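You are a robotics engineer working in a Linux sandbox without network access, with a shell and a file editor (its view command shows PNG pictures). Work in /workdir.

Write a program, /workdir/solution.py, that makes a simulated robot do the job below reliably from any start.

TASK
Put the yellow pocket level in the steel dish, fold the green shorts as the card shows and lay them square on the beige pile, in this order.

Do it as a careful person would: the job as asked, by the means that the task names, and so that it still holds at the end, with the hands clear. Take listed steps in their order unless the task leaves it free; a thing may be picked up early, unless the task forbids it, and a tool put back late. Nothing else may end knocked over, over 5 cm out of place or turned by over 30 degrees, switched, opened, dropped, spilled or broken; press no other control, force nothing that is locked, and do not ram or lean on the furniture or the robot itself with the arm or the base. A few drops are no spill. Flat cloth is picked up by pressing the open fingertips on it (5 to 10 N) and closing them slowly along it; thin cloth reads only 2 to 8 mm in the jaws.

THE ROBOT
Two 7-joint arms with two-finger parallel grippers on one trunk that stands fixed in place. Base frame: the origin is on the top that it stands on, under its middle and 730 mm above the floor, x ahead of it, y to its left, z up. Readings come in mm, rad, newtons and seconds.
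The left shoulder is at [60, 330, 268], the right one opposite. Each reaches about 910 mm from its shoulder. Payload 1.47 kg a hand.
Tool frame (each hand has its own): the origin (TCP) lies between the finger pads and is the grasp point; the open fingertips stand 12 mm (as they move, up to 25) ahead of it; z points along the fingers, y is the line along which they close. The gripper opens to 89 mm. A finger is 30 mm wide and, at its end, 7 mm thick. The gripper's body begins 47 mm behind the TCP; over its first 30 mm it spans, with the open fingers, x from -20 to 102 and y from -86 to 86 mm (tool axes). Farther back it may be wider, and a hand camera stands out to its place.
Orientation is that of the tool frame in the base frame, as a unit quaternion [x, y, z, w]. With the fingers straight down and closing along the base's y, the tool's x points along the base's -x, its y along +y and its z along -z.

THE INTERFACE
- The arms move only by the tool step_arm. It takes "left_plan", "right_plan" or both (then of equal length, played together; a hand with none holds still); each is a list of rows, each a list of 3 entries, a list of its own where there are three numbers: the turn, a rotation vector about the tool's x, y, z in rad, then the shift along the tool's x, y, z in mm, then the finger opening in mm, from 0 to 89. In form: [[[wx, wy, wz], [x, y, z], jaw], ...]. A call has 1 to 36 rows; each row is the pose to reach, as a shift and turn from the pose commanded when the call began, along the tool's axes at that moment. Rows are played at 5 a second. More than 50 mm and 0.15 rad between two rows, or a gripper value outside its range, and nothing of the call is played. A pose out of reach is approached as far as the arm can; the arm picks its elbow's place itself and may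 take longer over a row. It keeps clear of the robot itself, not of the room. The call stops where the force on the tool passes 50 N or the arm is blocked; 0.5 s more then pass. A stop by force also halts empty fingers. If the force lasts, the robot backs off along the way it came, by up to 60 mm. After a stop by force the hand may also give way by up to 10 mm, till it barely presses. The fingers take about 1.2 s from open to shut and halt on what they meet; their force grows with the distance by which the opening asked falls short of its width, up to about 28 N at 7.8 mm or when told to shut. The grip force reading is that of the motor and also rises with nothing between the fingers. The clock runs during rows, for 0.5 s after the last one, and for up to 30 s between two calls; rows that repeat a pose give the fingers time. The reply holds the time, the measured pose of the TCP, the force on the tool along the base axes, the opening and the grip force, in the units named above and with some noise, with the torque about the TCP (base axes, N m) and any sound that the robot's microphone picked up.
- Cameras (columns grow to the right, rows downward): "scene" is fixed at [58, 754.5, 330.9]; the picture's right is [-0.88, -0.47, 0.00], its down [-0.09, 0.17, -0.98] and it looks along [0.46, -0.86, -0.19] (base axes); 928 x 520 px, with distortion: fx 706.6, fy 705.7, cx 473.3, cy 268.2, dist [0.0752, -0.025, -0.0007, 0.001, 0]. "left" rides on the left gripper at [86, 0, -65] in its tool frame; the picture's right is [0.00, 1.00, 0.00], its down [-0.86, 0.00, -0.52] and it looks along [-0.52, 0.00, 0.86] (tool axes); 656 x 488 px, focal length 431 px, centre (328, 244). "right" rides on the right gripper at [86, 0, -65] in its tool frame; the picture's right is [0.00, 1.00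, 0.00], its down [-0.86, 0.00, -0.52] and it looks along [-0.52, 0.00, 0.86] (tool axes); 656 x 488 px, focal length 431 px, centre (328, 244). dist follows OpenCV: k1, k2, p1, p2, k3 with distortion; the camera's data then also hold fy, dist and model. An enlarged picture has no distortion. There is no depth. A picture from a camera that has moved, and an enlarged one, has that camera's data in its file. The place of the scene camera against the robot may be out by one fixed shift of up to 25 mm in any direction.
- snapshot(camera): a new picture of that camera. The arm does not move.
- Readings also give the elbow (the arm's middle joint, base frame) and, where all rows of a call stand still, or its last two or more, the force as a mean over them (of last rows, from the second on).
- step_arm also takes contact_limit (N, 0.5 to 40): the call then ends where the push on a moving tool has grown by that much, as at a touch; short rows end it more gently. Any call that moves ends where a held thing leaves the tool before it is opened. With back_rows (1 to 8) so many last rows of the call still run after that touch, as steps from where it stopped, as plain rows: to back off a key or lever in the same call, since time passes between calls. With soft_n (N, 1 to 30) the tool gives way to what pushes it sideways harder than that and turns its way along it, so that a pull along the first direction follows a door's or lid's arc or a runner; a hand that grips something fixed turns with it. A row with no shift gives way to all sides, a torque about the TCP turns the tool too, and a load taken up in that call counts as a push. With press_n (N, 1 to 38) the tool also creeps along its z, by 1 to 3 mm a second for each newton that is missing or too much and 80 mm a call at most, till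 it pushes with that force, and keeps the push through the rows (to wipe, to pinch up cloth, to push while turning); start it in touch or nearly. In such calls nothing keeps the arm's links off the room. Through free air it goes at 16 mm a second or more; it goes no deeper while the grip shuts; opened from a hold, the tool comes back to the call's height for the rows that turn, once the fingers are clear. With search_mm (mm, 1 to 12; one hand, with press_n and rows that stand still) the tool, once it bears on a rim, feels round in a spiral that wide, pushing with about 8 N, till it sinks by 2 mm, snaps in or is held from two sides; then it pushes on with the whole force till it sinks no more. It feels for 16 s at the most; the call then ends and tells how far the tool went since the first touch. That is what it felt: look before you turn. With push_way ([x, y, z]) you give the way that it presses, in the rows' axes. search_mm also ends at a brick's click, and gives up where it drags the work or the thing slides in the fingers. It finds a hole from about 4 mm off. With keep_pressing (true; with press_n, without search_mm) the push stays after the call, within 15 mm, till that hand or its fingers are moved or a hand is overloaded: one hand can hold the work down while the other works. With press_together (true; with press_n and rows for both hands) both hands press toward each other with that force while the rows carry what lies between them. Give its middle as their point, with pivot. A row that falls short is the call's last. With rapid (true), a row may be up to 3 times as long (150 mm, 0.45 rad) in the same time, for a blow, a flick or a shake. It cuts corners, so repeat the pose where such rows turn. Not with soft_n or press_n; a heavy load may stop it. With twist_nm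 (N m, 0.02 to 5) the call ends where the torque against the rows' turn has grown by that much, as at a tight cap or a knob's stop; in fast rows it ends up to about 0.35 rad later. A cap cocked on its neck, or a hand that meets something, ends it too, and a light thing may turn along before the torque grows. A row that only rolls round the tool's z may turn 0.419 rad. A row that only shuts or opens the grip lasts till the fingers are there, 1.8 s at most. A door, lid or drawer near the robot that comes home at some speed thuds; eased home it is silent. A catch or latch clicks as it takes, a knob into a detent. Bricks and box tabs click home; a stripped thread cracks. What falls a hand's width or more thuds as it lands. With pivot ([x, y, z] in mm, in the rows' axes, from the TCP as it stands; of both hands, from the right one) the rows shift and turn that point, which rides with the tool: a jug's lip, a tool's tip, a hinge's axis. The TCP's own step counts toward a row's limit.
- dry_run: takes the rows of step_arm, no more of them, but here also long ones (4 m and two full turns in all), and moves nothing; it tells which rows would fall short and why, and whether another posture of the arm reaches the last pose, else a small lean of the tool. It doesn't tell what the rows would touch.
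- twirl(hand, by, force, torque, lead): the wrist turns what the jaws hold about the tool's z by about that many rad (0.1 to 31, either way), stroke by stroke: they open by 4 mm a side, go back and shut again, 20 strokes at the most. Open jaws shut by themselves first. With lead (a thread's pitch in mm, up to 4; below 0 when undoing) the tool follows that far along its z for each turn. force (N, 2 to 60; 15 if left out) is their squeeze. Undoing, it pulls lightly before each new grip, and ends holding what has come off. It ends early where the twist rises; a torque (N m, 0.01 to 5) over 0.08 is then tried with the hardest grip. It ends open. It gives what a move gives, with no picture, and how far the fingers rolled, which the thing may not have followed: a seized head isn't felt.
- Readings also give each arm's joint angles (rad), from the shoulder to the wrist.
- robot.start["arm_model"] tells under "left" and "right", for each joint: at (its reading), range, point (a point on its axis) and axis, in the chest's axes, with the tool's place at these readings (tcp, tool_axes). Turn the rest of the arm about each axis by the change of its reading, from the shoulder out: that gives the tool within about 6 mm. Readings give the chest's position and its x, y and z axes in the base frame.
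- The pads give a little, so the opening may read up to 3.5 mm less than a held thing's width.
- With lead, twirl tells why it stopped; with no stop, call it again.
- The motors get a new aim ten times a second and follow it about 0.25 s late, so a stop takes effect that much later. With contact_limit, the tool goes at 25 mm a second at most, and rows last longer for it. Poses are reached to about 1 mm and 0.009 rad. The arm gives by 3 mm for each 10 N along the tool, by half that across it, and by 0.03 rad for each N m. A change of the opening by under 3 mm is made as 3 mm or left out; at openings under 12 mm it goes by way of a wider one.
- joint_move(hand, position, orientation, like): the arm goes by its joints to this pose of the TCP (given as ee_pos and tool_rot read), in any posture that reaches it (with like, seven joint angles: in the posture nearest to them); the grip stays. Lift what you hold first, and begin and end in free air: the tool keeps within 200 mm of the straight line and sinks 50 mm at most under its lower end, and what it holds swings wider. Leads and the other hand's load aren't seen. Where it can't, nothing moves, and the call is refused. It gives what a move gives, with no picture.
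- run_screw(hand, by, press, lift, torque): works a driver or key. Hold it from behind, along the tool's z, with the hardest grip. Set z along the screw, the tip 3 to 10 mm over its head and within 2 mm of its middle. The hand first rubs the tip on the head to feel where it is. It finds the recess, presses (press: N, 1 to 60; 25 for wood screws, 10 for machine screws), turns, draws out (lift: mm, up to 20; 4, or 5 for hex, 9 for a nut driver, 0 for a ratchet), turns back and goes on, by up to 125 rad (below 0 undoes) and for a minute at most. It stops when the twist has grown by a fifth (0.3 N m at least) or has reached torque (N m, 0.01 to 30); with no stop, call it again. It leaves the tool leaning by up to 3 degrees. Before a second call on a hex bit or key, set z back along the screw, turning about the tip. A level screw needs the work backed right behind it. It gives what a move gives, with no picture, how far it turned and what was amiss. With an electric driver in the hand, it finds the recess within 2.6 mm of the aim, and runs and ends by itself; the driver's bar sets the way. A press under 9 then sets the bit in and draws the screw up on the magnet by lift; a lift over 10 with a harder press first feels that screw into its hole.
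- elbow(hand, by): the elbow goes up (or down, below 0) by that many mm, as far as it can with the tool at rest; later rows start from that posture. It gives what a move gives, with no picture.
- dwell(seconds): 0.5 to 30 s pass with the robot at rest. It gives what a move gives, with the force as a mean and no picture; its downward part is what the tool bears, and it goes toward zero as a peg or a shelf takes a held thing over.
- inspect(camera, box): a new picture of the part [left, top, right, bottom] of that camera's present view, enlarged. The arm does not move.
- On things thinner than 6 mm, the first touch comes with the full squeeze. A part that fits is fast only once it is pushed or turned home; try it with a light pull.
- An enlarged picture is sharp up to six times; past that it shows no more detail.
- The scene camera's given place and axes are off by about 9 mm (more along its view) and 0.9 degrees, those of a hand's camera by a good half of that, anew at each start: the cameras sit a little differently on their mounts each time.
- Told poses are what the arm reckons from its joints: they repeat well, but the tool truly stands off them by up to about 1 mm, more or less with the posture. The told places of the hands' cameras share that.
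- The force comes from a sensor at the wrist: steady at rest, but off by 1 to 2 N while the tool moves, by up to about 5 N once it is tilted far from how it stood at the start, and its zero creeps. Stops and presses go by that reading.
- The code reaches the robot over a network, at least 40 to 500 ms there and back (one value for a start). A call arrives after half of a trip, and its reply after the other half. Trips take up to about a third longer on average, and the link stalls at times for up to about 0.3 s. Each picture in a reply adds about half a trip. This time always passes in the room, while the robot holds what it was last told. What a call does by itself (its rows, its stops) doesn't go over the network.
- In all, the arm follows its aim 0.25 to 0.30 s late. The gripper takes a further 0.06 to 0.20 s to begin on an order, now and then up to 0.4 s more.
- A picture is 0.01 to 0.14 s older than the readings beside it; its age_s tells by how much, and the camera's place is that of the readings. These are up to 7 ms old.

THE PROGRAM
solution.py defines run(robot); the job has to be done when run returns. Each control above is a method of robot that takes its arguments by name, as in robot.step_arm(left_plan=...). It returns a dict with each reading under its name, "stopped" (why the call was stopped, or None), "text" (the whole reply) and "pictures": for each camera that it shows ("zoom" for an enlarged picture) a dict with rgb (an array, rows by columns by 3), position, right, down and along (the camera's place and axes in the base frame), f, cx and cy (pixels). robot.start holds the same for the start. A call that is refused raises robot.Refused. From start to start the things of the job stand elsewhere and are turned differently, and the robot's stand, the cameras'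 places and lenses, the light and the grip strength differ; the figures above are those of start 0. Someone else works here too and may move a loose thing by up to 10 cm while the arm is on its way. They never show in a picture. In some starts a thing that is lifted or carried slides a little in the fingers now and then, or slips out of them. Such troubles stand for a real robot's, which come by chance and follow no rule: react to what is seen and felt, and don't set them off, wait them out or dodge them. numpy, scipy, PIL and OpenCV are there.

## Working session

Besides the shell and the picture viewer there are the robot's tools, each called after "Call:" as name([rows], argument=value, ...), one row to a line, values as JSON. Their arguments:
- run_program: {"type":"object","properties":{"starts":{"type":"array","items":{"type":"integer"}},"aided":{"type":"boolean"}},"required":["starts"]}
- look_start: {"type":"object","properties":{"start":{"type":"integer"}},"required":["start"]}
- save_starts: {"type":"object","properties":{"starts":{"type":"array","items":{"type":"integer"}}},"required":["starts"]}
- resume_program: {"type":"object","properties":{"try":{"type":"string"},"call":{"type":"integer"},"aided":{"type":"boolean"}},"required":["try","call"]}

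Start 0 reads:
time_s: 0.0
left_ee_pos: [496.4, -0.3, 322.3]
left_tool_rot: [0.0, 1.0, 0.0, 0.0]
left_force: [0.0, 0.0, 0.0]
left_torque: [0.0, 0.0, 0.0]
left_finger_gap: 88.7
left_finger_force: 0.1
left_joint angles: [0.372, 0.255, 0.33, 1.466, -0.082, 1.435, -2.438]
left_elbow: [167.0, 269.9, 539.0]
right_ee_pos: [67.9, -730.8, 354.9]
right_tool_rot: [0.0, 1.0, 0.0, 0.0]
right_force: [0.0, 0.0, 0.0]
right_torque: [0.0, 0.0, 0.0]
right_finger_gap: 88.7
right_finger_force: 0.0
right_joint angles: [-1.52, -0.26, -0.026, 1.948, -0.007, 1.454, 1.597]
right_elbow: [56.8, -306.0, 565.1]
chest position: [0.0, 0.0, 268.1]
chest axes: [[1.0, 0.0, 0.0], [0.0, 1.0, 0.0], [0.0, 0.0, 1.0]]
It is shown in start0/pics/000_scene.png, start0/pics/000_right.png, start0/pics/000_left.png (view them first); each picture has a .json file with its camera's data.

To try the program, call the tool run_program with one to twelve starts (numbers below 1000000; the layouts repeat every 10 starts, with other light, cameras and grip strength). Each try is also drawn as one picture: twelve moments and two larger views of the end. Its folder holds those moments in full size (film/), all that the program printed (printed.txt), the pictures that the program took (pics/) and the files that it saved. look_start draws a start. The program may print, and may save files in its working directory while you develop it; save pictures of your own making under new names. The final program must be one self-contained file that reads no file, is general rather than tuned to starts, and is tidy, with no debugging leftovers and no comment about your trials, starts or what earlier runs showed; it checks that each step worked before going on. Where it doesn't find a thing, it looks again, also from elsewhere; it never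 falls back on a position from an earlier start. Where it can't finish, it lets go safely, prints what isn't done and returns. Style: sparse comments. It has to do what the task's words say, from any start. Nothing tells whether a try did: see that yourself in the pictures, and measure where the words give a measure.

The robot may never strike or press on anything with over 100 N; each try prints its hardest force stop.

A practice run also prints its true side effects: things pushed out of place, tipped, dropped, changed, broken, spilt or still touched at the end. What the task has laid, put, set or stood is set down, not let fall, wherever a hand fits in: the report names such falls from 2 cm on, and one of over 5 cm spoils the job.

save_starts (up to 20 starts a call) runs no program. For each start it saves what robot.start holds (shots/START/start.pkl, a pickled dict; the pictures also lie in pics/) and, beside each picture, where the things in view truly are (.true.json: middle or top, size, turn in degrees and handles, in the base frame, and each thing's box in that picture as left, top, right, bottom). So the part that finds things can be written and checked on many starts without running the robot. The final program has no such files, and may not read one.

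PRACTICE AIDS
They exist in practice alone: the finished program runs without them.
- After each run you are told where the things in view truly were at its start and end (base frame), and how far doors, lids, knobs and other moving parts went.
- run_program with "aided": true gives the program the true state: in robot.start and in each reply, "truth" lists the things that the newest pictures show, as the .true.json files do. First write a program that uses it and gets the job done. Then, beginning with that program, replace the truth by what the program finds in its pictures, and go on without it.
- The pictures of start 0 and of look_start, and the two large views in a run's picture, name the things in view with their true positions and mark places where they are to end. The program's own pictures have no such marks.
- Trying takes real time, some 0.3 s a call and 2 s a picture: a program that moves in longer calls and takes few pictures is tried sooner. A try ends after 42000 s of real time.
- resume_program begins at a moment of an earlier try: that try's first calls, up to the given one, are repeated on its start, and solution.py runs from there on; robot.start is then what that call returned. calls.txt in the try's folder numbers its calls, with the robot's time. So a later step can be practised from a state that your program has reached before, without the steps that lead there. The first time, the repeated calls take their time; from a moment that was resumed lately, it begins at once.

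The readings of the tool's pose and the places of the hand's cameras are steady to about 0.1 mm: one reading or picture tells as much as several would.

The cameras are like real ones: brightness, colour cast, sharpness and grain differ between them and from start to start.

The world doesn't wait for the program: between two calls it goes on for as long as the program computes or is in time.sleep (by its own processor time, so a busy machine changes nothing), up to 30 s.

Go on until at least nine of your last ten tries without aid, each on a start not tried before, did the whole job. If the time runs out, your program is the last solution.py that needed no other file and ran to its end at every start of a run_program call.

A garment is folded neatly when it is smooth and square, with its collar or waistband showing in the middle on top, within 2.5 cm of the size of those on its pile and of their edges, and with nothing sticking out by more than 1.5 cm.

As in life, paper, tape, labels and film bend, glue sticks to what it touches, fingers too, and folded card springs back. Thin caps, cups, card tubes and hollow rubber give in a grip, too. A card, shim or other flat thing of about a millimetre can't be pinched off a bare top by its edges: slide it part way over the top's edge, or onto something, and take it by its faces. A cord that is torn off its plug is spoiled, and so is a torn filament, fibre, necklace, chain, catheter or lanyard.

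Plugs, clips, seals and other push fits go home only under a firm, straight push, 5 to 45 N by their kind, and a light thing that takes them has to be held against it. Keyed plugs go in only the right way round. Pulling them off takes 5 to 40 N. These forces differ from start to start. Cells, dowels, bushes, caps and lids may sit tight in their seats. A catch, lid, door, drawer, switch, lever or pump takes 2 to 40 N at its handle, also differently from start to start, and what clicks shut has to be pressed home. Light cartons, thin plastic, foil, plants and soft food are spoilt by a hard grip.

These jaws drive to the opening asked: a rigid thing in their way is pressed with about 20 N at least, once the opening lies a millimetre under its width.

```bash
cd /workdir; ls -laR . | head -50; cat start0/pics/*.json; nproc; python3 -c "import cv2, scipy, numpy; print(cv2.__version__, scipy.__version__, numpy.__version__)"; pip list 2>/dev/null
```

```text
.:
total 16
drwxr-xr-x  4 agent agent 4096 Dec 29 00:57 .
drwxr-xr-x 22 root  root  4096 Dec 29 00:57 ..
drwxr-xr-x  2 agent agent 4096 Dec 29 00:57 pics
drwxr-xr-x  3 agent agent 4096 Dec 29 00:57 start0

./pics:
total 8
drwxr-xr-x 2 agent agent 4096 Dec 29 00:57 .
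drwxr-xr-x 4 agent agent 4096 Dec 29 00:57 ..

./start0:
total 12
drwxr-xr-x 3 agent agent 4096 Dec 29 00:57 .
drwxr-xr-x 4 agent agent 4096 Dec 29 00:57 ..
drwxr-xr-x 2 agent agent 4096 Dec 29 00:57 pics

./start0/pics:
total 1544
drwxr-xr-x 2 agent agent   4096 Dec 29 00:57 .
drwxr-xr-x 3 agent agent   4096 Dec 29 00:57 ..
-rw-r--r-- 1 agent agent    189 Jan  1  1970 000_left.json
-rw-r--r-- 1 agent agent 450392 Jan  1  1970 000_left.png
-rw-r--r-- 1 agent agent    189 Jan  1  1970 000_right.json
-rw-r--r-- 1 agent agent 445084 Jan  1  1970 000_right.png
-rw-r--r-- 1 agent agent    271 Jan  1  1970 000_scene.json
-rw-r--r-- 1 agent agent 663497 Jan  1  1970 000_scene.png
{"position": [410.3, 0.2, 387.1], "right": [-0.0007, 1.0, 0.0008], "down": [0.8558, 0.0002, 0.5174], "along": [0.5174, 0.001, -0.8558], "f": 430.8, "cx": 328.0, "cy": 244.0, "age_s": 0.116}{"position": [-18.0, -730.9, 419.4], "right": [-0.0002, 1.0, 0.0004], "down": [0.8559, 0.0, 0.5172], "along": [0.5172, 0.0004, -0.8559], "f": 430.8, "cx": 328.0, "cy": 244.0, "age_s": 0.11}{"position": [58.0, 754.5, 330.9], "right": [-0.8811, -0.4729, 0.0], "down": [-0.0904, 0.1684, -0.9816], "along": [0.4642, -0.8649, -0.1911], "f": 706.6, "cx": 473.3, "cy": 268.2, "fy": 705.7, "dist": [0.0752, -0.025, -0.0007, 0.001, 0], "model": "radial", "age_s": 0.09}2
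4.12.0 1.16.1 2.3.5
```

View /workdir/start0/pics/000_scene.png

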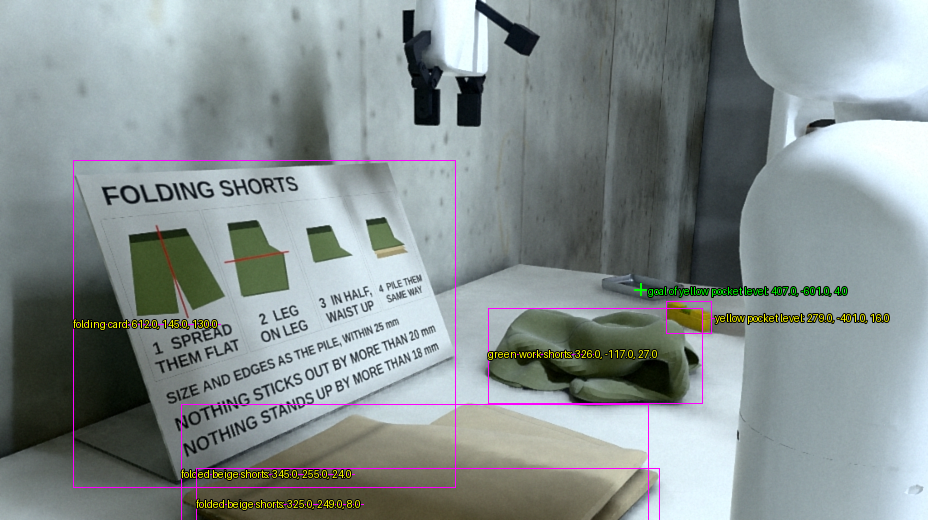

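View /workdir/start0/pics/000_right.png

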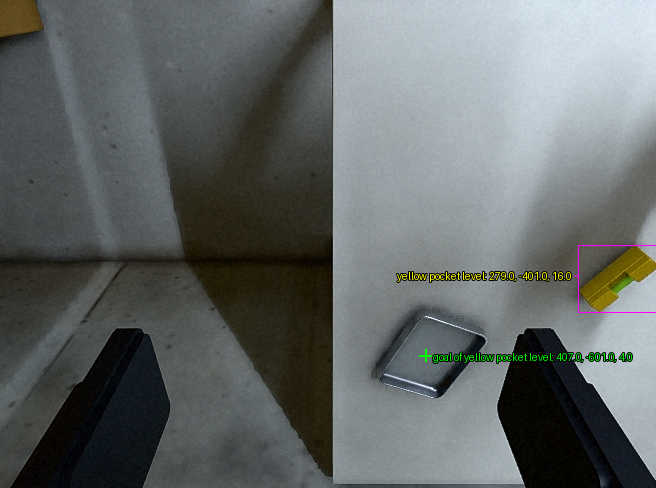

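View /workdir/start0/pics/000_left.png

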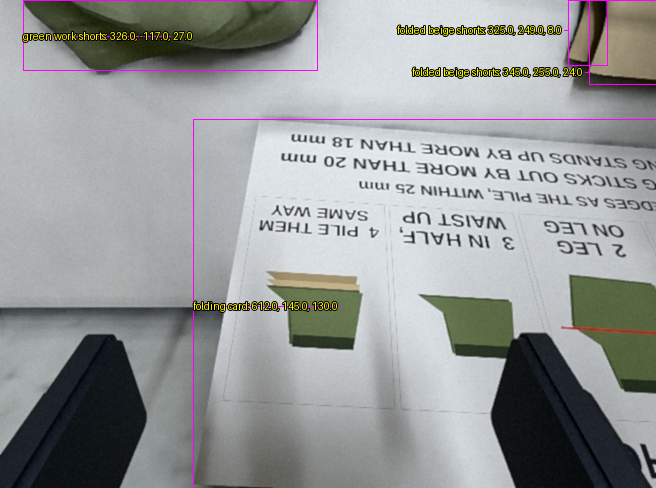

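Call:
save_starts(starts=[0,1,2,3,4,5,6,7,8,9,10,11,12,13,14,15,16,17,18,19])

```text
shots/0: start.pkl, pics/000_scene.true.json, pics/000_right.true.json, pics/000_left.true.json
shots/1: start.pkl, pics/000_scene.true.json, pics/000_right.true.json, pics/000_left.true.json
shots/2: start.pkl, pics/000_scene.true.json, pics/000_right.true.json, pics/000_left.true.json
shots/3: start.pkl, pics/000_scene.true.json, pics/000_right.true.json, pics/000_left.true.json
shots/4: start.pkl, pics/000_scene.true.json, pics/000_right.true.json, pics/000_left.true.json
shots/5: start.pkl, pics/000_scene.true.json, pics/000_right.true.json, pics/000_left.true.json
shots/6: start.pkl, pics/000_scene.true.json, pics/000_right.true.json, pics/000_left.true.json
shots/7: start.pkl, pics/000_scene.true.json, pics/000_right.true.json, pics/000_left.true.json
shots/8: start.pkl, pics/000_scene.true.json, pics/000_right.true.json, pics/000_left.true.json
shots/9: start.pkl, pics/000_scene.true.json, pics/000_right.true.json, pics/000_left.true.json
shots/10: start.pkl, pics/000_scene.true.json, pics/000_right.true.json, pics/000_left.true.json
shots/11: start.pkl, pics/000_scene.true.json, pics/000_right.true.json, pics/000_left.true.json
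shots/12: start.pkl, pics/000_scene.true.json, pics/000_right.true.json, pics/000_left.true.json
shots/13: start.pkl, pics/000_scene.true.json, pics/000_right.true.json, pics/000_left.true.json
shots/14: start.pkl, pics/000_scene.true.json, pics/000_right.true.json, pics/000_left.true.json
shots/15: start.pkl, pics/000_scene.true.json, pics/000_right.true.json, pics/000_left.true.json
shots/16: start.pkl, pics/000_scene.true.json, pics/000_right.true.json, pics/000_left.true.json
shots/17: start.pkl, pics/000_scene.true.json, pics/000_right.true.json, pics/000_left.true.json
shots/18: start.pkl, pics/000_scene.true.json, pics/000_right.true.json, pics/000_left.true.json
shots/19: start.pkl, pics/000_scene.true.json, pics/000_right.true.json, pics/000_left.true.json
```

```bash
cd /workdir; ls -R shots/0; cat shots/0/pics/*.true.json; python3 -c "
import pickle
d=pickle.load(open('shots/0/start.pkl','rb'))
for k,v in d.items():
    if k!='pictures': print(k,v)
for k,v in d['pictures'].items(): print(k,{a:b for a,b in v.items() if a!='rgb'})
"
mkdir -p tmp; python3 -c "
import cv2, numpy as np
for g in range(2):
  ims=[]
  for s in range(g*5,g*5+5):
    a=[cv2.imread(f'shots/{s}/pics/000_{c}.png') for c in ['scene','left','right']]
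    a=[cv2.resize(i,(int(i.shape[1]*350/i.shape[0]),350)) for i in a]
    ims.append(np.hstack(a))
  cv2.imwrite(f'tmp/m{g}.png',np.vstack(ims))
"
```

```text
shots/0:
pics
start.pkl

shots/0/pics:
000_left.json
000_left.png
000_left.true.json
000_right.json
000_right.png
000_right.true.json
000_scene.json
000_scene.png
000_scene.true.json
{"time_s": 0.0, "things": [{"name": "yellow pocket level", "centre": [279.0, -401.0, 16.0], "size": [80.0, 18.0, 31.0], "yaw": 145.0, "tilt": 0, "foot_top_z": [0.0, 31.0]}, {"name": "steel dish", "top": [407.0, -601.0, 4.0], "size": [94.0, 124.0], "yaw": -113.0}, {"name": "green work shorts", "centre": [326.0, -117.0, 27.0], "corners": [[470.0, -197.0, 4.0], [436.0, -12.0, 2.0], [212.0, -33.0, 65.0], [275.0, -252.0, 11.0]], "top_z": 97.0, "own_corners": [[300.0, -87.0, 1.0], [252.0, -182.0, 1.0], [446.0, -187.0, 2.0], [377.0, -58.0, 1.0]], "lies_open": 0.24, "neck": [436.0, -36.0, 1.0], "box": [23, 0, 317, 70]}, {"name": "folding card", "centre": [612.0, 145.0, 130.0], "size": [420.0, 161.0, 259.0], "yaw": -95.0, "tilt": 0, "foot_top_z": [0.0, 259.0], "box": [193, 119, 656, 488]}, {"name": "folded beige shorts", "centre": [345.0, 255.0, 24.0], "size": [317.0, 278.0, 16.0], "yaw": -95.0, "tilt": 0, "foot_top_z": [16.0, 32.0], "box": [589, 0, 656, 84]}, {"name": "folded beige shorts", "centre": [325.0, 249.0, 8.0], "size": [317.0, 278.0, 16.0], "yaw": -97.0, "tilt": 0, "foot_top_z": [-3.0, 18.0], "box": [568, 0, 607, 65]}]}{"time_s": 0.0, "things": [{"name": "yellow pocket level", "centre": [279.0, -401.0, 16.0], "size": [80.0, 18.0, 31.0], "yaw": 145.0, "tilt": 0, "foot_top_z": [0.0, 31.0], "box": [578, 245, 656, 312]}, {"name": "steel dish", "top": [407.0, -601.0, 4.0], "size": [94.0, 124.0], "yaw": -113.0}, {"name": "green work shorts",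 "centre": [326.0, -117.0, 27.0], "corners": [[470.0, -197.0, 4.0], [436.0, -12.0, 2.0], [212.0, -33.0, 65.0], [275.0, -252.0, 11.0]], "top_z": 97.0, "own_corners": [[300.0, -87.0, 1.0], [252.0, -182.0, 1.0], [446.0, -187.0, 2.0], [377.0, -58.0, 1.0]], "lies_open": 0.24, "neck": [436.0, -36.0, 1.0]}, {"name": "folding card", "centre": [612.0, 145.0, 130.0], "size": [420.0, 161.0, 259.0], "yaw": -95.0, "tilt": 0, "foot_top_z": [0.0, 259.0]}, {"name": "folded beige shorts", "centre": [345.0, 255.0, 24.0], "size": [317.0, 278.0, 16.0], "yaw": -95.0, "tilt": 0, "foot_top_z": [16.0, 32.0]}, {"name": "folded beige shorts", "centre": [325.0, 249.0, 8.0], "size": [317.0, 278.0, 16.0], "yaw": -97.0, "tilt": 0, "foot_top_z": [-3.0, 18.0]}]}{"time_s": 0.0, "things": [{"name": "yellow pocket level", "centre": [279.0, -401.0, 16.0], "size": [80.0, 18.0, 31.0], "yaw": 145.0, "tilt": 0, "foot_top_z": [0.0, 31.0], "box": [666, 301, 711, 333]}, {"name": "steel dish", "top": [407.0, -601.0, 4.0], "size": [94.0, 124.0], "yaw": -113.0}, {"name": "green work shorts", "centre": [326.0, -117.0, 27.0], "corners": [[470.0, -197.0, 4.0], [436.0, -12.0, 2.0], [212.0, -33.0, 65.0], [275.0, -252.0, 11.0]], "top_z": 97.0, "own_corners": [[300.0, -87.0, 1.0], [252.0, -182.0, 1.0], [446.0, -187.0, 2.0], [377.0, -58.0, 1.0]], "lies_open": 0.24, "neck": [436.0, -36.0, 1.0], "box": [488, 308, 702, 403]}, {"name": "folding card", "centre": [612.0, 145.0, 130.0], "size": [420.0, 161.0, 259.0], "yaw": -95.0, "tilt": 0, "foot_top_z": [0.0, 259.0], "box": [73, 160, 455, 487]}, {"name": "folded beige shorts", "centre": [345.0, 255.0, 24.0], "size": [317.0, 278.0, 16.0], "yaw": -95.0, "tilt": 0, "foot_top_z": [16.0, 32.0], "box": [181, 404, 648, 540]}, {"name": "folded beige shorts", "centre": [325.0, 249.0, 8.0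], "size": [317.0, 278.0, 16.0], "yaw": -97.0, "tilt": 0, "foot_top_z": [-3.0, 18.0], "box": [196, 468, 659, 540]}]}stopped None
text time_s: 0.0
left_ee_pos: [496.4, -0.3, 322.3]
left_tool_rot: [0.0, 1.0, 0.0, 0.0]
left_force: [0.0, 0.0, 0.0]
left_torque: [0.0, 0.0, 0.0]
left_finger_gap: 88.7
left_finger_force: 0.1
left_joint angles: [0.372, 0.255, 0.33, 1.466, -0.082, 1.435, -2.438]
left_elbow: [167.0, 269.9, 539.0]
right_ee_pos: [67.9, -730.8, 354.9]
right_tool_rot: [0.0, 1.0, 0.0, 0.0]
right_force: [0.0, 0.0, 0.0]
right_torque: [0.0, 0.0, 0.0]
right_finger_gap: 88.7
right_finger_force: 0.0
right_joint angles: [-1.52, -0.26, -0.026, 1.948, -0.007, 1.454, 1.597]
right_elbow: [56.8, -306.0, 565.1]
chest position: [0.0, 0.0, 268.1]
chest axes: [[1.0, 0.0, 0.0], [0.0, 1.0, 0.0], [0.0, 0.0, 1.0]]
time_s 0.0
left_ee_pos [496.4, -0.3, 322.3]
left_tool_rot [0.0, 1.0, 0.0, 0.0]
left_force [0.0, 0.0, 0.0]
left_torque [0.0, 0.0, 0.0]
left_finger_gap 88.7
left_finger_force 0.1
left_joint angles [0.372, 0.255, 0.33, 1.466, -0.082, 1.435, -2.438]
left_elbow [167.0, 269.9, 539.0]
right_ee_pos [67.9, -730.8, 354.9]
right_tool_rot [0.0, 1.0, 0.0, 0.0]
right_force [0.0, 0.0, 0.0]
right_torque [0.0, 0.0, 0.0]
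right_finger_gap 88.7
right_finger_force 0.0
right_joint angles [-1.52, -0.26, -0.026, 1.948, -0.007, 1.454, 1.597]
right_elbow [56.8, -306.0, 565.1]
chest position [0.0, 0.0, 268.1]
chest axes [[1.0, 0.0, 0.0], [0.0, 1.0, 0.0], [0.0, 0.0, 1.0]]
arm_model {'left': {'at': [0.3721, 0.25429, 0.32917, 1.46625, -0.08203, 1.43449, -2.43875], 'range': [[-3.05433, 3.05433], [-2.02458, 2.05949], [-3.05433, 3.05433], [-0.05236, 3.15905], [-3.05433, 3.05433], [-1.65806, 3.10669], [-3.05433, 3.05433]], 'point': [[60.0, 330.0, 0.0], [60.0, 330.0, 0.0], [128.7, 303.2, 283.6], [167.3, 269.9, 271.1], [438.4, 48.7, 301.1], [438.4, 48.7, 301.1], [496.4, -0.4, 204.2]], 'axis': [[0.0, 0.0, -1.0], [0.3636, 0.9316, 0.0], [-0.2344, 0.0915, -0.9678], [0.6356, 0.7678, -0.0813], [-0.7561, 0.6403, 0.1357], [0.6462, 0.7631, -0.0001], [0.0, 0.0002, 1.0]], 'slides': [False, False, False, False, False, False, False], 'tcp': [496.4, -0.5, 54.4], 'tool_axes': [[-1.0, -0.0002, 0.0], [-0.0002, 1.0, -0.0002], [0.0, -0.0002, -1.0]]}, 'right': {'at': [-1.52001, -0.2597, -0.02635, 1.94709, -0.00698, 1.45351, 1.59715], 'range': [[-3.05433, 3.05433], [-2.02458, 2.05949], [-3.05433, 3.05433], [-0.05236, 3.15905], [-3.05433, 3.05433], [-1.65806, 3.10669], [-3.05433, 3.05433]], 'point': [[60.0, -330.0, 0.0], [60.0, -330.0, 0.0], [56.2, -254.8, 283.2], [57.4, -305.6, 296.7], [65.9, -654.7, 333.8], [65.9, -654.7, 333.8], [67.9, -730.7, 236.8]], 'axis': [[0.0, 0.0, 1.0], [0.9987, 0.0508, 0.0], [-0.013, 0.2565, 0.9665], [0.9997, 0.0252, 0.0068], [0.0258, -0.9929, -0.1164], [0.9997, 0.026, -0.0002], [-0.0002, -0.0006, -1.0]], 'slides': [False, False, False, False, False, False, False], 'tcp': [67.9, -730.8, 87.0], 'tool_axes': [[-1.0, 0.0003, 0.0002], [0.0003, 1.0, -0.0006], [-0.0002, -0.0006, -1.0]]}}
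scene {'position': array([ 58. , 754.5, 330.9]), 'right': array([-0.8811, -0.4729,  0.    ]), 'down': array([-0.0904,  0.1684, -0.9816]), 'along': array([ 0.4642, -0.8649, -0.1911]), 'f': 706.6, 'cx': 473.3, 'cy': 268.2, 'fy': 705.7, 'dist': array([ 0.0752, -0.025 , -0.0007,  0.001 ,  0.    ]), 'model': 'radial', 'age_s': 0.09}
right {'position': array([ -18. , -730.9,  419.4]), 'right': array([-2.e-04,  1.e+00,  4.e-04]), 'down': array([0.8559, 0.    , 0.5172]), 'along': array([ 5.172e-01,  4.000e-04, -8.559e-01]), 'f': 430.8, 'cx': 328.0, 'cy': 244.0, 'age_s': 0.11}
left {'position': array([4.103e+02, 2.000e-01, 3.871e+02]), 'right': array([-7.e-04,  1.e+00,  8.e-04]), 'down': array([8.558e-01, 2.000e-04, 5.174e-01]), 'along': array([ 0.5174,  0.001 , -0.8558]), 'f': 430.8, 'cx': 328.0, 'cy': 244.0, 'age_s': 0.116}
```

View /workdir/tmp/m0.png

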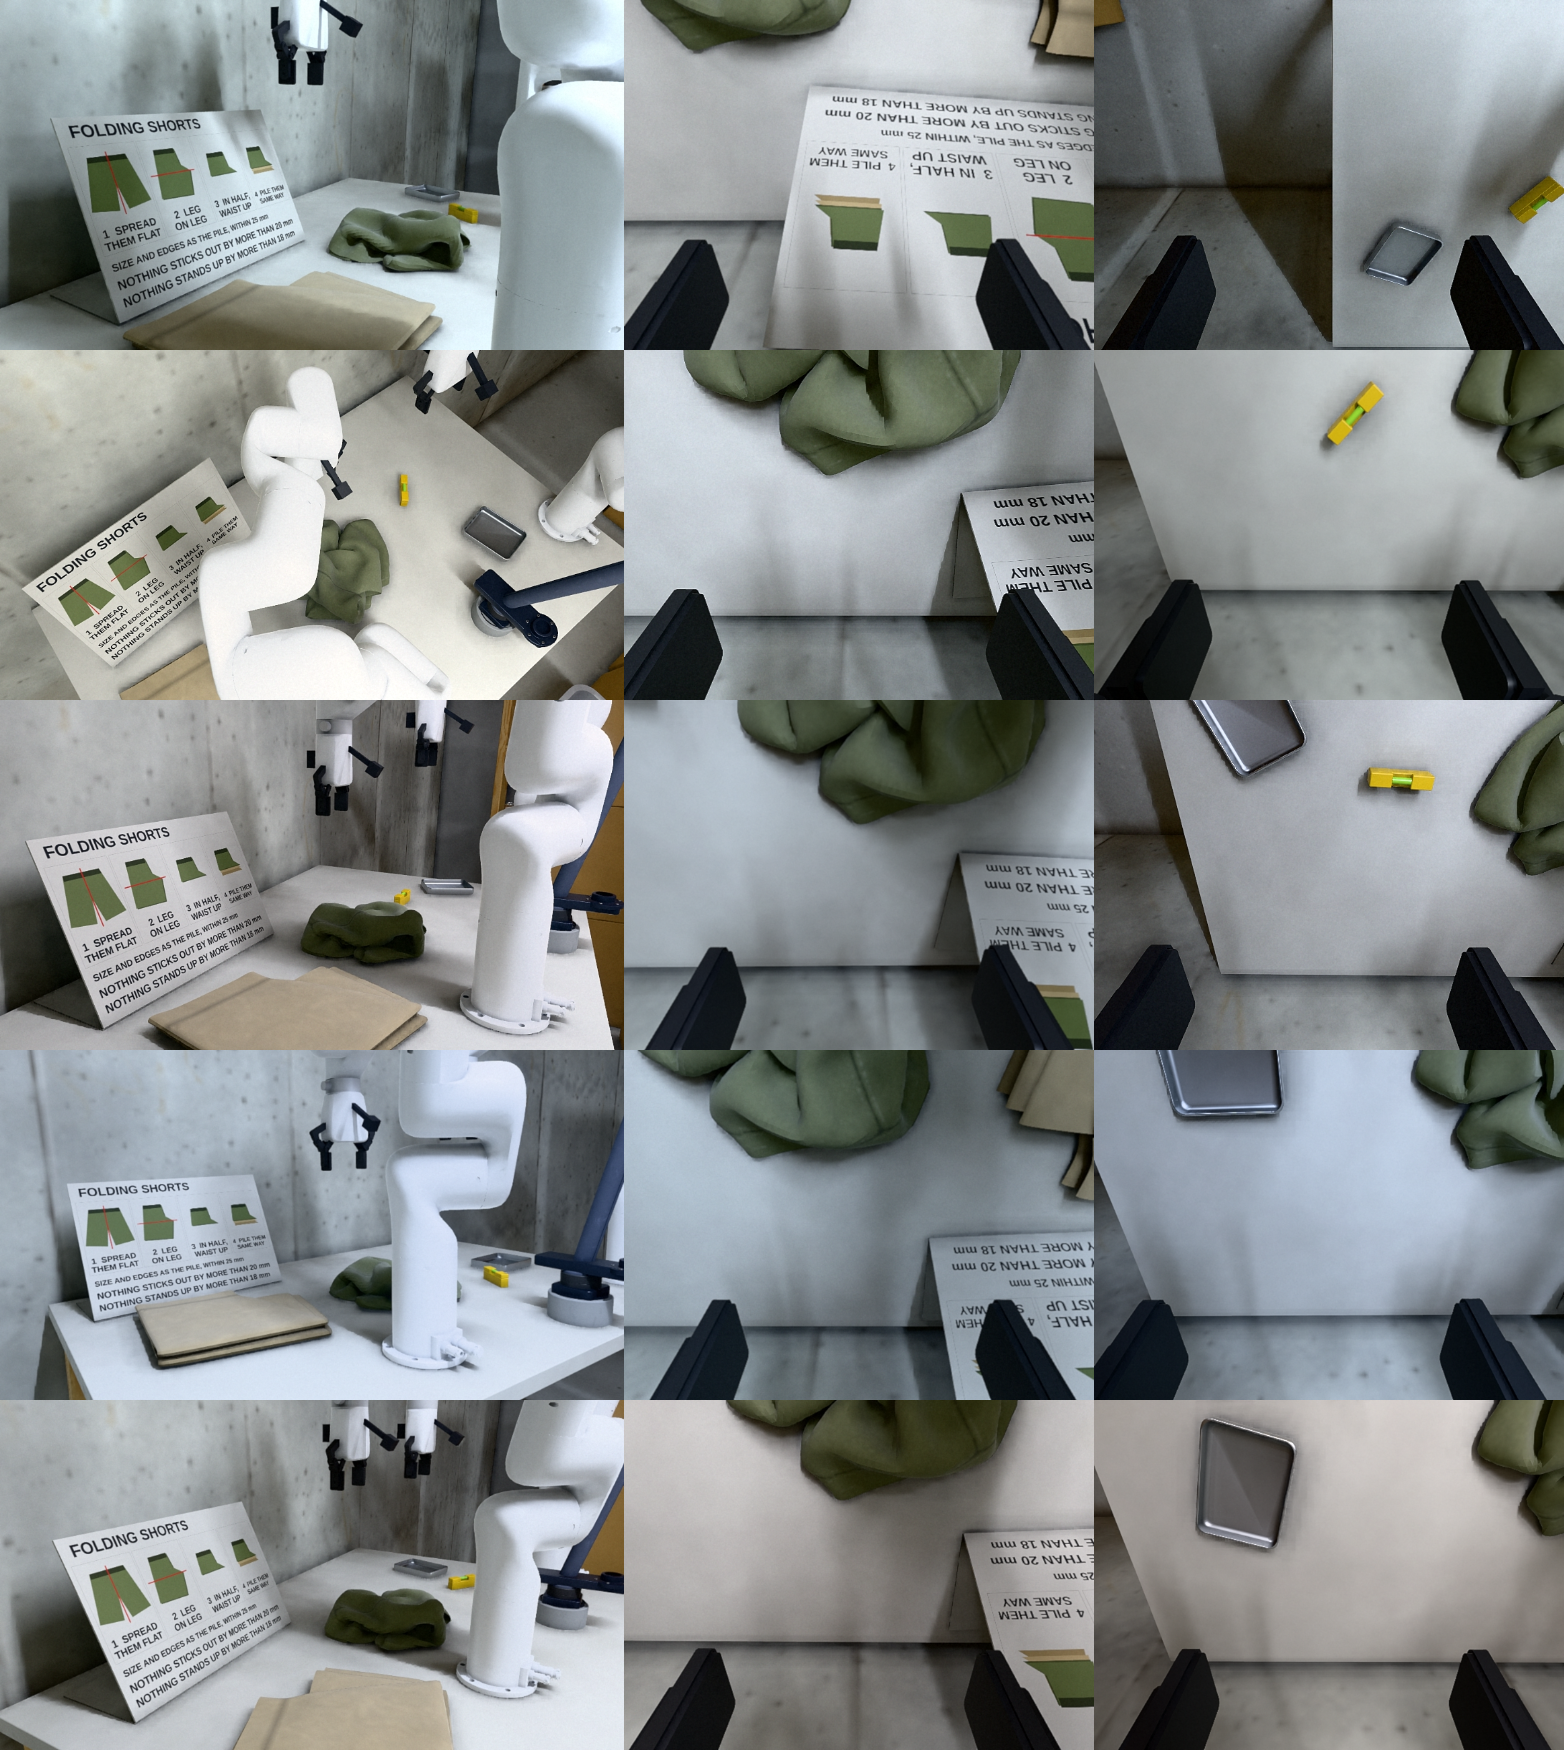

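View /workdir/tmp/m1.png

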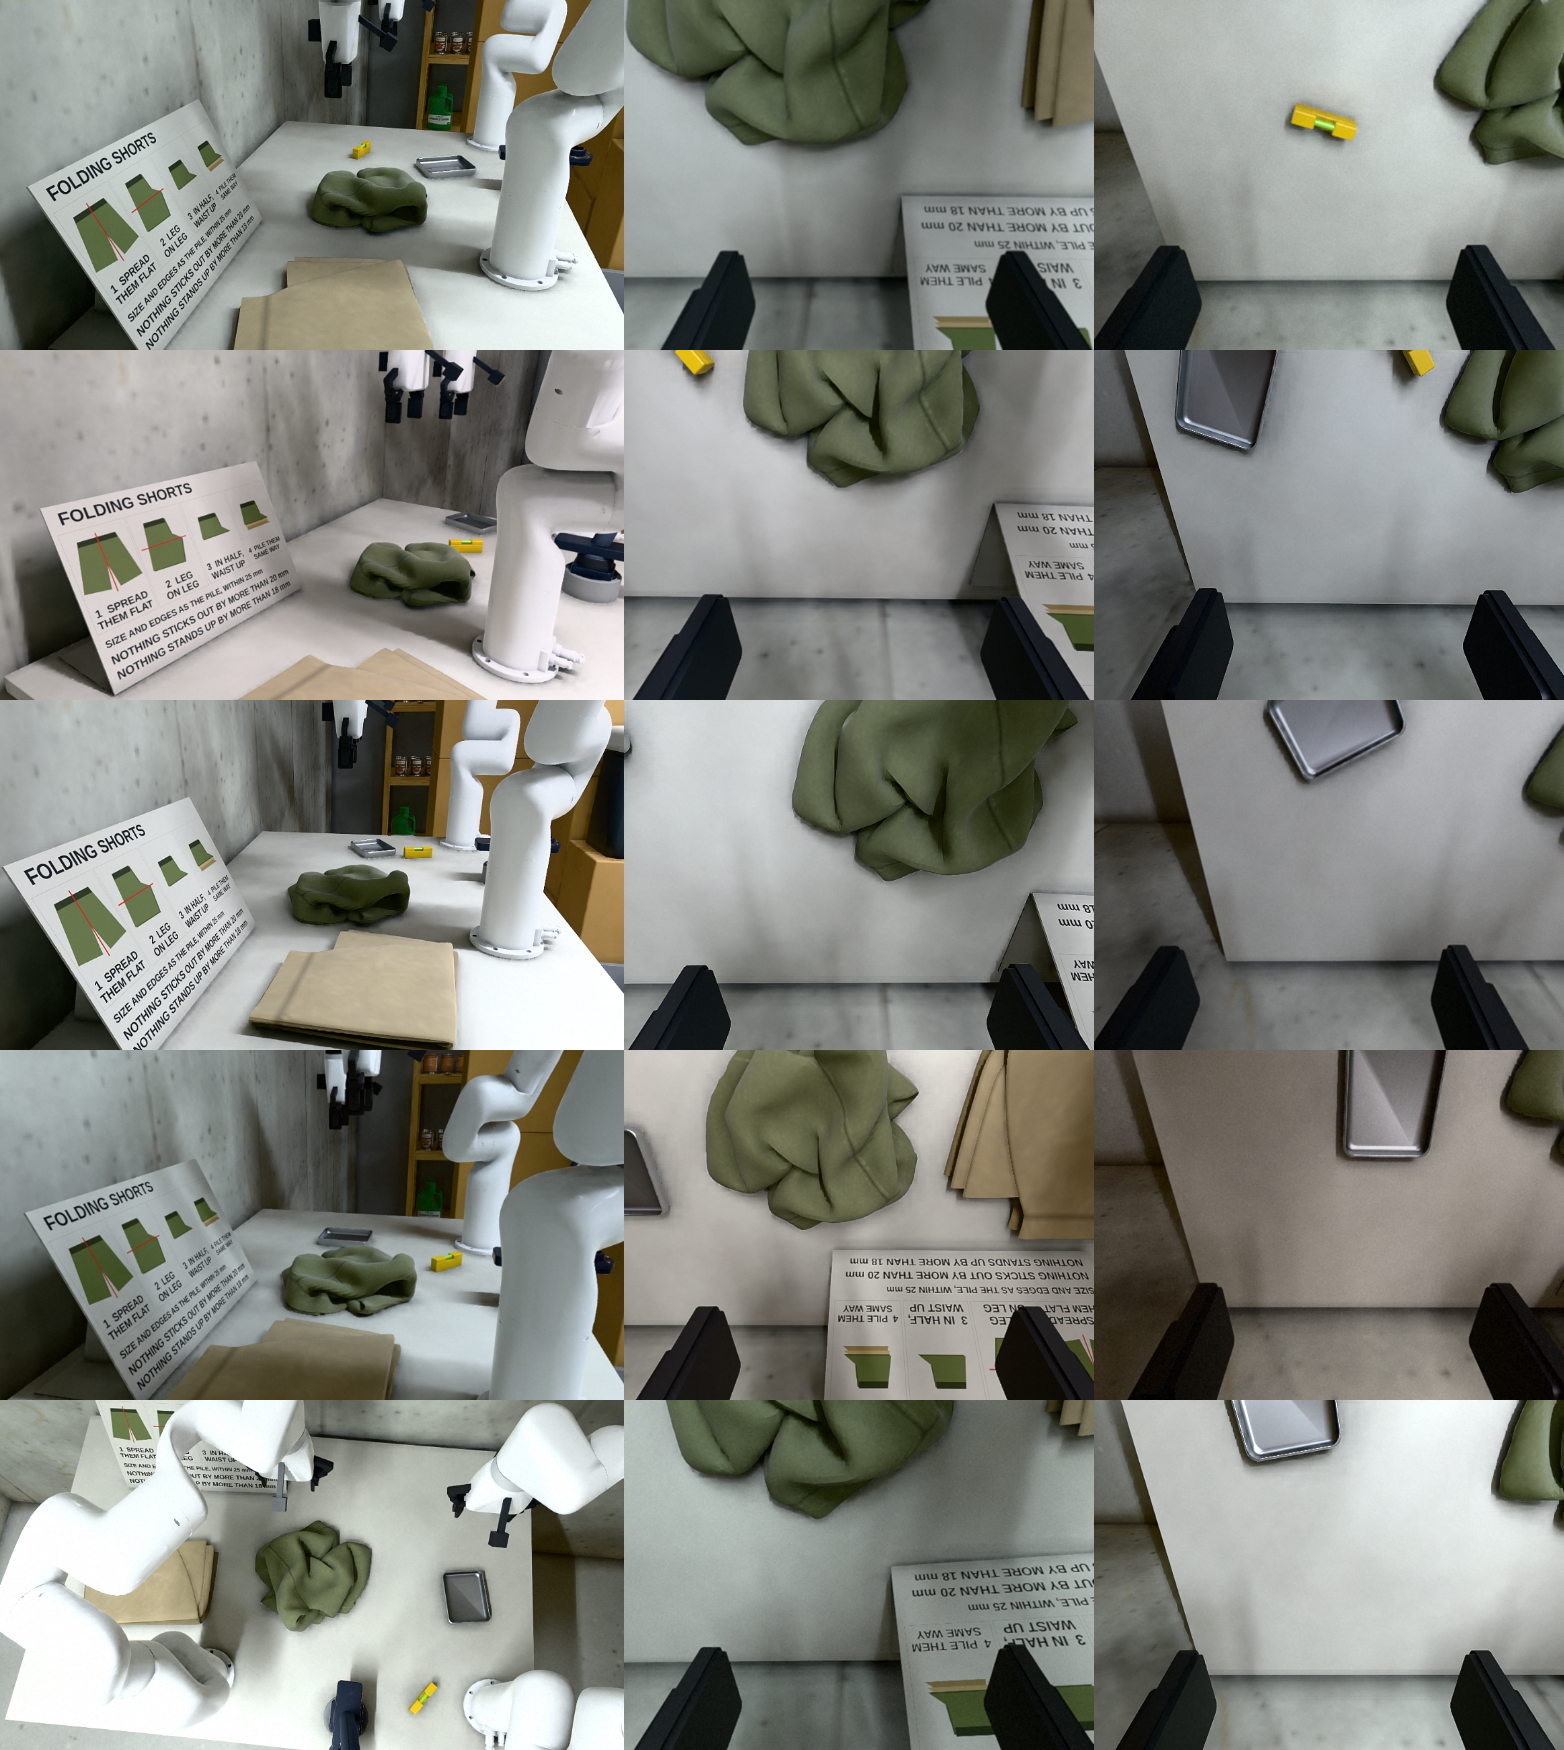

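```bash
cd /workdir; python3 -c "
import json,pickle
for s in range(20):
    T={}
    for c in ['scene','left','right']:
        for t in json.load(open(f'shots/{s}/pics/000_{c}.true.json'))['things']:
            t.pop('box',None)
            T[t['name']+str(t.get('centre',[0,0,0])[2]>16 if 'beige' in t['name'] else '')]=t
    d=pickle.load(open(f'shots/{s}/start.pkl','rb'))
    print('==',s,d['left_ee_pos'],d['right_ee_pos'],d['left_tool_rot'],d['right_tool_rot'],d['pictures']['scene']['position'],d['pictures']['left']['f'],d['pictures']['right']['f'], d['arm_model']['left']['point'][0],d['arm_model']['right']['point'][0])
    if s<11:
      for k,t in sorted(T.items()):
        print('   ',k,{a:b for a,b in t.items() if a not in('name','tilt','foot_top_z')})
"; python3 -c "
import cv2
a=cv2.imread('shots/4/pics/000_scene.png')[140:490,60:460]
cv2.imwrite('tmp/c.png',cv2.resize(a,None,fx=3,fy=3,interpolation=cv2.INTER_CUBIC))"
```

```text
== 0 [496.4, -0.3, 322.3] [67.9, -730.8, 354.9] [0.0, 1.0, 0.0, 0.0] [0.0, 1.0, 0.0, 0.0] [ 58.  754.5 330.9] 430.8 430.8 [60.0, 330.0, 0.0] [60.0, -330.0, 0.0]
    folded beige shortsFalse {'centre': [325.0, 249.0, 8.0], 'size': [317.0, 278.0, 16.0], 'yaw': -97.0}
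    folded beige shortsTrue {'centre': [345.0, 255.0, 24.0], 'size': [317.0, 278.0, 16.0], 'yaw': -95.0}
    folding card {'centre': [612.0, 145.0, 130.0], 'size': [420.0, 161.0, 259.0], 'yaw': -95.0}
    green work shorts {'centre': [326.0, -117.0, 27.0], 'corners': [[470.0, -197.0, 4.0], [436.0, -12.0, 2.0], [212.0, -33.0, 65.0], [275.0, -252.0, 11.0]], 'top_z': 97.0, 'own_corners': [[300.0, -87.0, 1.0], [252.0, -182.0, 1.0], [446.0, -187.0, 2.0], [377.0, -58.0, 1.0]], 'lies_open': 0.24, 'neck': [436.0, -36.0, 1.0]}
    steel dish {'top': [407.0, -601.0, 4.0], 'size': [94.0, 124.0], 'yaw': -113.0}
    yellow pocket level {'centre': [279.0, -401.0, 16.0], 'size': [80.0, 18.0, 31.0], 'yaw': 145.0}
== 1 [416.1, 203.2, 258.0] [378.0, -103.3, 340.1] [0.0, 1.0, 0.0, 0.001] [0.001, 1.0, 0.0, 0.0] [ -14.5  532.8 1069.2] 430.8 430.8 [60.0, 330.0, 0.0] [60.0, -330.0, 0.0]
    folding card {'centre': [542.0, 535.0, 130.0], 'size': [420.0, 161.0, 259.0], 'yaw': -85.0}
    green work shorts {'centre': [303.0, 218.0, 27.0], 'corners': [[460.0, 167.0, 4.0], [391.0, 342.0, 2.0], [174.0, 279.0, 65.0], [279.0, 76.0, 11.0]], 'top_z': 97.0, 'own_corners': [[271.0, 243.0, 1.0], [242.0, 140.0, 1.0], [433.0, 172.0, 2.0], [341.0, 286.0, 1.0]], 'lies_open': 0.24, 'neck': [395.0, 318.0, 1.0]}
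    steel dish {'centre': [140.0, -160.0, 10.0], 'size': [100.0, 130.0, 20.0], 'yaw': -80.0}
    yellow pocket level {'centre': [373.0, -72.0, 16.0], 'size': [80.0, 18.0, 31.0], 'yaw': -42.0}
== 2 [452.2, 98.7, 268.4] [328.5, -213.2, 362.4] [0.0, 1.0, 0.0, 0.0] [-0.002, 1.0, -0.001, 0.0] [  50.6 1029.9  383.7] 430.8 430.8 [60.0, 330.0, 0.0] [60.0, -330.0, 0.0]
    folding card {'centre': [626.0, 422.0, 130.0], 'size': [420.0, 161.0, 259.0], 'yaw': -94.0}
    green work shorts {'centre': [338.0, 153.0, 27.0], 'corners': [[491.0, 93.0, 4.0], [433.0, 272.0, 2.0], [213.0, 222.0, 65.0], [305.0, 13.0, 11.0]], 'top_z': 97.0, 'own_corners': [[308.0, 180.0, 1.0], [273.0, 79.0, 1.0], [465.0, 99.0, 2.0], [381.0, 219.0, 1.0]], 'lies_open': 0.24, 'neck': [436.0, 248.0, 1.0]}
    steel dish {'centre': [266.0, -310.0, 10.0], 'size': [100.0, 130.0, 20.0], 'yaw': -64.0}
    yellow pocket level {'centre': [344.0, -123.0, 16.0], 'size': [80.0, 18.0, 31.0], 'yaw': -94.0}
== 3 [416.1, 202.4, 282.1] [372.1, -123.1, 341.3] [0.0, 1.0, 0.0, 0.0] [0.002, 1.0, 0.0, 0.0] [-426.7  859.4  325.8] 430.8 430.8 [60.0, 330.0, 0.0] [60.0, -330.0, 0.0]
    folded beige shortsFalse {'centre': [337.0, 506.0, 8.0], 'size': [317.0, 278.0, 16.0], 'yaw': -100.0}
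    folded beige shortsTrue {'centre': [355.0, 509.0, 24.0], 'size': [317.0, 278.0, 16.0], 'yaw': -98.0}
    folding card {'centre': [622.0, 508.0, 130.0], 'size': [420.0, 161.0, 259.0], 'yaw': -87.0}
    green work shorts {'centre': [294.0, 156.0, 27.0], 'corners': [[438.0, 74.0, 4.0], [405.0, 260.0, 2.0], [181.0, 242.0, 66.0], [242.0, 22.0, 11.0]], 'top_z': 98.0, 'own_corners': [[269.0, 187.0, 1.0], [220.0, 92.0, 1.0], [413.0, 85.0, 2.0], [346.0, 215.0, 1.0]], 'lies_open': 0.24, 'neck': [405.0, 236.0, 1.0]}
    steel dish {'centre': [318.0, -234.0, 10.0], 'size': [100.0, 130.0, 20.0], 'yaw': -178.0}
    yellow pocket level {'centre': [227.0, -83.0, 16.0], 'size': [80.0, 18.0, 31.0], 'yaw': 154.0}
== 4 [426.4, 180.5, 296.5] [376.4, -106.2, 296.6] [0.001, 1.0, 0.0, 0.0] [-0.001, 1.0, -0.001, 0.0] [ -58.7 1087.1  430.6] 430.8 430.8 [60.0, 330.0, 0.0] [60.0, -330.0, 0.0]
    folding card {'centre': [561.0, 528.0, 130.0], 'size': [420.0, 161.0, 259.0], 'yaw': -87.0}
    green work shorts {'centre': [293.0, 217.0, 27.0], 'corners': [[446.0, 155.0, 4.0], [388.0, 335.0, 2.0], [168.0, 285.0, 65.0], [260.0, 76.0, 11.0]], 'top_z': 97.0, 'own_corners': [[263.0, 243.0, 1.0], [228.0, 143.0, 1.0], [420.0, 162.0, 2.0], [336.0, 282.0, 1.0]], 'lies_open': 0.24, 'neck': [391.0, 311.0, 1.0]}
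    steel dish {'centre': [386.0, -208.0, 10.0], 'size': [100.0, 130.0, 20.0], 'yaw': -106.0}
    yellow pocket level {'centre': [241.0, -124.0, 16.0], 'size': [80.0, 18.0, 31.0], 'yaw': 55.0}
== 5 [410.2, 213.8, 287.4] [358.4, -157.6, 321.9] [0.0, 1.0, 0.0, 0.0] [0.0, 1.0, 0.0, 0.0] [ 211.7 1106.   522.7] 430.8 430.8 [60.0, 330.0, 0.0] [60.0, -330.0, 0.0]
    folded beige shortsFalse {'centre': [338.0, 538.0, 8.0], 'size': [317.0, 278.0, 16.0], 'yaw': -75.0}
    folded beige shortsTrue {'centre': [355.0, 545.0, 24.0], 'size': [317.0, 278.0, 16.0], 'yaw': -73.0}
    folding card {'centre': [645.0, 479.0, 130.0], 'size': [420.0, 161.0, 259.0], 'yaw': -91.0}
    green work shorts {'centre': [339.0, 148.0, 27.0], 'corners': [[482.0, 65.0, 4.0], [452.0, 251.0, 2.0], [226.0, 235.0, 65.0], [286.0, 14.0, 11.0]], 'top_z': 97.0, 'own_corners': [[314.0, 179.0, 1.0], [264.0, 85.0, 1.0], [458.0, 76.0, 2.0], [392.0, 206.0, 1.0]], 'lies_open': 0.24, 'neck': [451.0, 227.0, 1.0]}
    steel dish {'centre': [186.0, -99.0, 10.0], 'size': [100.0, 130.0, 20.0], 'yaw': 114.0}
    yellow pocket level {'centre': [417.0, -161.0, 16.0], 'size': [80.0, 18.0, 31.0], 'yaw': 72.0}
== 6 [366.0, 137.9, 349.0] [366.7, -138.5, 328.6] [0.001, 1.0, 0.0, 0.0] [0.0, 1.0, 0.0, 0.0] [ -72.8 1075.   473.2] 430.8 430.8 [60.0, 330.0, 0.0] [60.0, -330.0, 0.0]
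    green work shorts {'centre': [302.0, 158.0, 27.0], 'corners': [[458.0, 103.0, 4.0], [392.0, 280.0, 2.0], [174.0, 221.0, 65.0], [275.0, 16.0, 11.0]], 'top_z': 97.0, 'own_corners': [[271.0, 183.0, 1.0], [240.0, 81.0, 1.0], [432.0, 109.0, 2.0], [342.0, 224.0, 1.0]], 'lies_open': 0.24, 'neck': [396.0, 256.0, 1.0]}
    steel dish {'centre': [323.0, -267.0, 10.0], 'size': [100.0, 130.0, 20.0], 'yaw': -109.0}
    yellow pocket level {'centre': [276.0, -66.0, 16.0], 'size': [80.0, 18.0, 31.0], 'yaw': -144.0}
== 7 [381.1, 89.2, 304.9] [392.6, -244.6, 332.5] [0.0, 1.0, 0.0, 0.0] [0.0, 1.0, 0.0, 0.0] [ 275.6 1173.4  437.3] 430.8 430.8 [60.0, 330.0, 0.0] [60.0, -330.0, 0.0]
    green work shorts {'centre': [361.0, 179.0, 27.0], 'corners': [[516.0, 121.0, 4.0], [454.0, 299.0, 2.0], [235.0, 245.0, 65.0], [331.0, 38.0, 11.0]], 'top_z': 97.0, 'own_corners': [[331.0, 205.0, 1.0], [298.0, 104.0, 1.0], [490.0, 127.0, 2.0], [403.0, 245.0, 1.0]], 'lies_open': 0.24, 'neck': [457.0, 275.0, 1.0]}
    steel dish {'centre': [330.0, -230.0, 10.0], 'size': [100.0, 130.0, 20.0], 'yaw': -153.0}
    yellow pocket level {'centre': [198.0, -185.0, 16.0], 'size': [80.0, 18.0, 31.0], 'yaw': -168.0}
== 8 [317.9, 38.9, 364.7] [430.3, -362.2, 301.0] [0.001, 1.0, 0.001, 0.0] [-0.001, 1.0, 0.0, -0.001] [190.8 873.6 431.9] 430.8 430.8 [60.0, 330.0, 0.0] [60.0, -330.0, 0.0]
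    folding card {'centre': [620.0, 200.0, 130.0], 'size': [420.0, 161.0, 259.0], 'yaw': -90.0}
    green work shorts {'centre': [338.0, -16.0, 27.0], 'corners': [[497.0, -61.0, 4.0], [421.0, 112.0, 2.0], [207.0, 40.0, 65.0], [319.0, -159.0, 11.0]], 'top_z': 97.0, 'own_corners': [[306.0, 8.0, 1.0], [281.0, -96.0, 1.0], [470.0, -57.0, 2.0], [374.0, 53.0, 1.0]], 'lies_open': 0.24, 'neck': [426.0, 88.0, 1.0]}
    steel dish {'centre': [400.0, -306.0, 10.0], 'size': [100.0, 130.0, 20.0], 'yaw': -91.0}
    yellow pocket level {'centre': [147.0, -170.0, 16.0], 'size': [80.0, 18.0, 31.0], 'yaw': -135.0}
== 9 [432.6, 163.4, 302.2] [408.3, -217.3, 293.2] [0.001, 1.0, 0.0, 0.0] [-0.001, 1.0, 0.0, 0.001] [ -17.7   50.8 1160.7] 430.8 430.8 [60.0, 330.0, 0.0] [60.0, -330.0, 0.0]
    folding card {'centre': [616.0, 419.0, 130.0], 'size': [420.0, 161.0, 259.0], 'yaw': -86.0}
    green work shorts {'centre': [316.0, 119.0, 27.0], 'corners': [[481.0, 108.0, 4.0], [371.0, 261.0, 2.0], [177.0, 146.0, 65.0], [328.0, -25.0, 11.0]], 'top_z': 97.0, 'own_corners': [[280.0, 135.0, 1.0], [277.0, 29.0, 1.0], [454.0, 106.0, 2.0], [337.0, 194.0, 1.0]], 'lies_open': 0.24, 'neck': [381.0, 239.0, 1.0]}
    steel dish {'centre': [313.0, -265.0, 10.0], 'size': [100.0, 130.0, 20.0], 'yaw': -80.0}
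    yellow pocket level {'centre': [61.0, -172.0, 16.0], 'size': [80.0, 18.0, 31.0], 'yaw': 145.0}
== 10 [318.2, -36.3, 365.1] [68.6, -730.3, 264.7] [0.001, 1.0, 0.001, 0.0] [-0.001, 1.0, 0.001, 0.001] [-92.8 -52.7 758.8] 430.8 430.8 [60.0, 330.0, 0.0] [60.0, -330.0, 0.0]
    folding card {'centre': [612.0, 145.0, 130.0], 'size': [420.0, 161.0, 259.0], 'yaw': -95.0}
    green work shorts {'centre': [326.0, -117.0, 27.0], 'corners': [[470.0, -197.0, 4.0], [436.0, -12.0, 2.0], [212.0, -33.0, 65.0], [275.0, -252.0, 11.0]], 'top_z': 97.0, 'own_corners': [[300.0, -87.0, 1.0], [252.0, -182.0, 1.0], [446.0, -187.0, 2.0], [377.0, -58.0, 1.0]], 'lies_open': 0.24, 'neck': [436.0, -36.0, 1.0]}
    steel dish {'centre': [407.0, -601.0, 10.0], 'size': [100.0, 130.0, 20.0], 'yaw': -113.0}
    yellow pocket level {'centre': [279.0, -401.0, 16.0], 'size': [80.0, 18.0, 31.0], 'yaw': 145.0}
== 11 [416.4, 202.0, 276.9] [382.4, -85.2, 295.1] [0.0, 1.0, 0.0, 0.0] [0.0, 1.0, 0.0, 0.001] [  48.7 1144.   413. ] 430.8 430.8 [60.0, 330.0, 0.0] [60.0, -330.0, 0.0]
== 12 [435.4, 156.3, 262.9] [415.5, -203.7, 307.5] [0.0, 1.0, 0.0, 0.0] [0.001, 1.0, 0.0, 0.0] [  33.9 1035.5  327.3] 430.8 430.8 [60.0, 330.0, 0.0] [60.0, -330.0, 0.0]
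== 13 [417.4, 199.3, 281.5] [362.0, -150.2, 338.9] [0.0, 1.0, 0.0, 0.0] [0.001, 1.0, 0.0, 0.0] [  38.2  194.3 1141.9] 430.8 430.8 [60.0, 330.0, 0.0] [60.0, -330.0, 0.0]
== 14 [345.1, 185.3, 345.7] [368.2, -133.2, 310.0] [0.0, 1.0, 0.0, 0.0] [0.0, 1.0, -0.001, 0.001] [-1002.   1324.4   564. ] 430.8 430.8 [60.0, 330.0, 0.0] [60.0, -330.0, 0.0]
== 15 [421.2, 192.7, 255.9] [418.6, -196.8, 282.6] [0.0, 1.0, 0.0, 0.0] [0.0, 1.0, 0.0, 0.0] [ 243.1 1145.5  389.8] 430.8 430.8 [60.0, 330.0, 0.0] [60.0, -330.0, 0.0]
== 16 [410.8, 213.3, 275.4] [373.2, -119.3, 308.5] [0.0, 1.0, 0.001, -0.001] [0.0, 1.0, 0.0, 0.0] [ 147.2 1113.9  514.8] 430.8 430.8 [60.0, 330.0, 0.0] [60.0, -330.0, 0.0]
== 17 [361.8, 150.5, 339.5] [405.8, -221.4, 301.1] [0.0, 1.0, -0.001, 0.0] [-0.001, 1.0, 0.0, 0.001] [   3.2 1143.1  431.5] 430.8 430.8 [60.0, 330.0, 0.0] [60.0, -330.0, 0.0]
== 18 [462.6, 13.5, 346.3] [416.9, -362.5, 296.8] [0.0, 1.0, 0.0, 0.0] [0.001, 1.0, 0.0, 0.0] [-1.1550e+02 -9.0000e-01  1.0405e+03] 430.8 430.8 [60.0, 330.0, 0.0] [60.0, -330.0, 0.0]
== 19 [382.0, 86.1, 315.4] [338.8, -196.5, 355.2] [0.0, 1.0, 0.0, 0.0] [0.001, 1.0, 0.0, 0.0] [  61.2  128.  1175.4] 430.8 430.8 [60.0, 330.0, 0.0] [60.0, -330.0, 0.0]
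```

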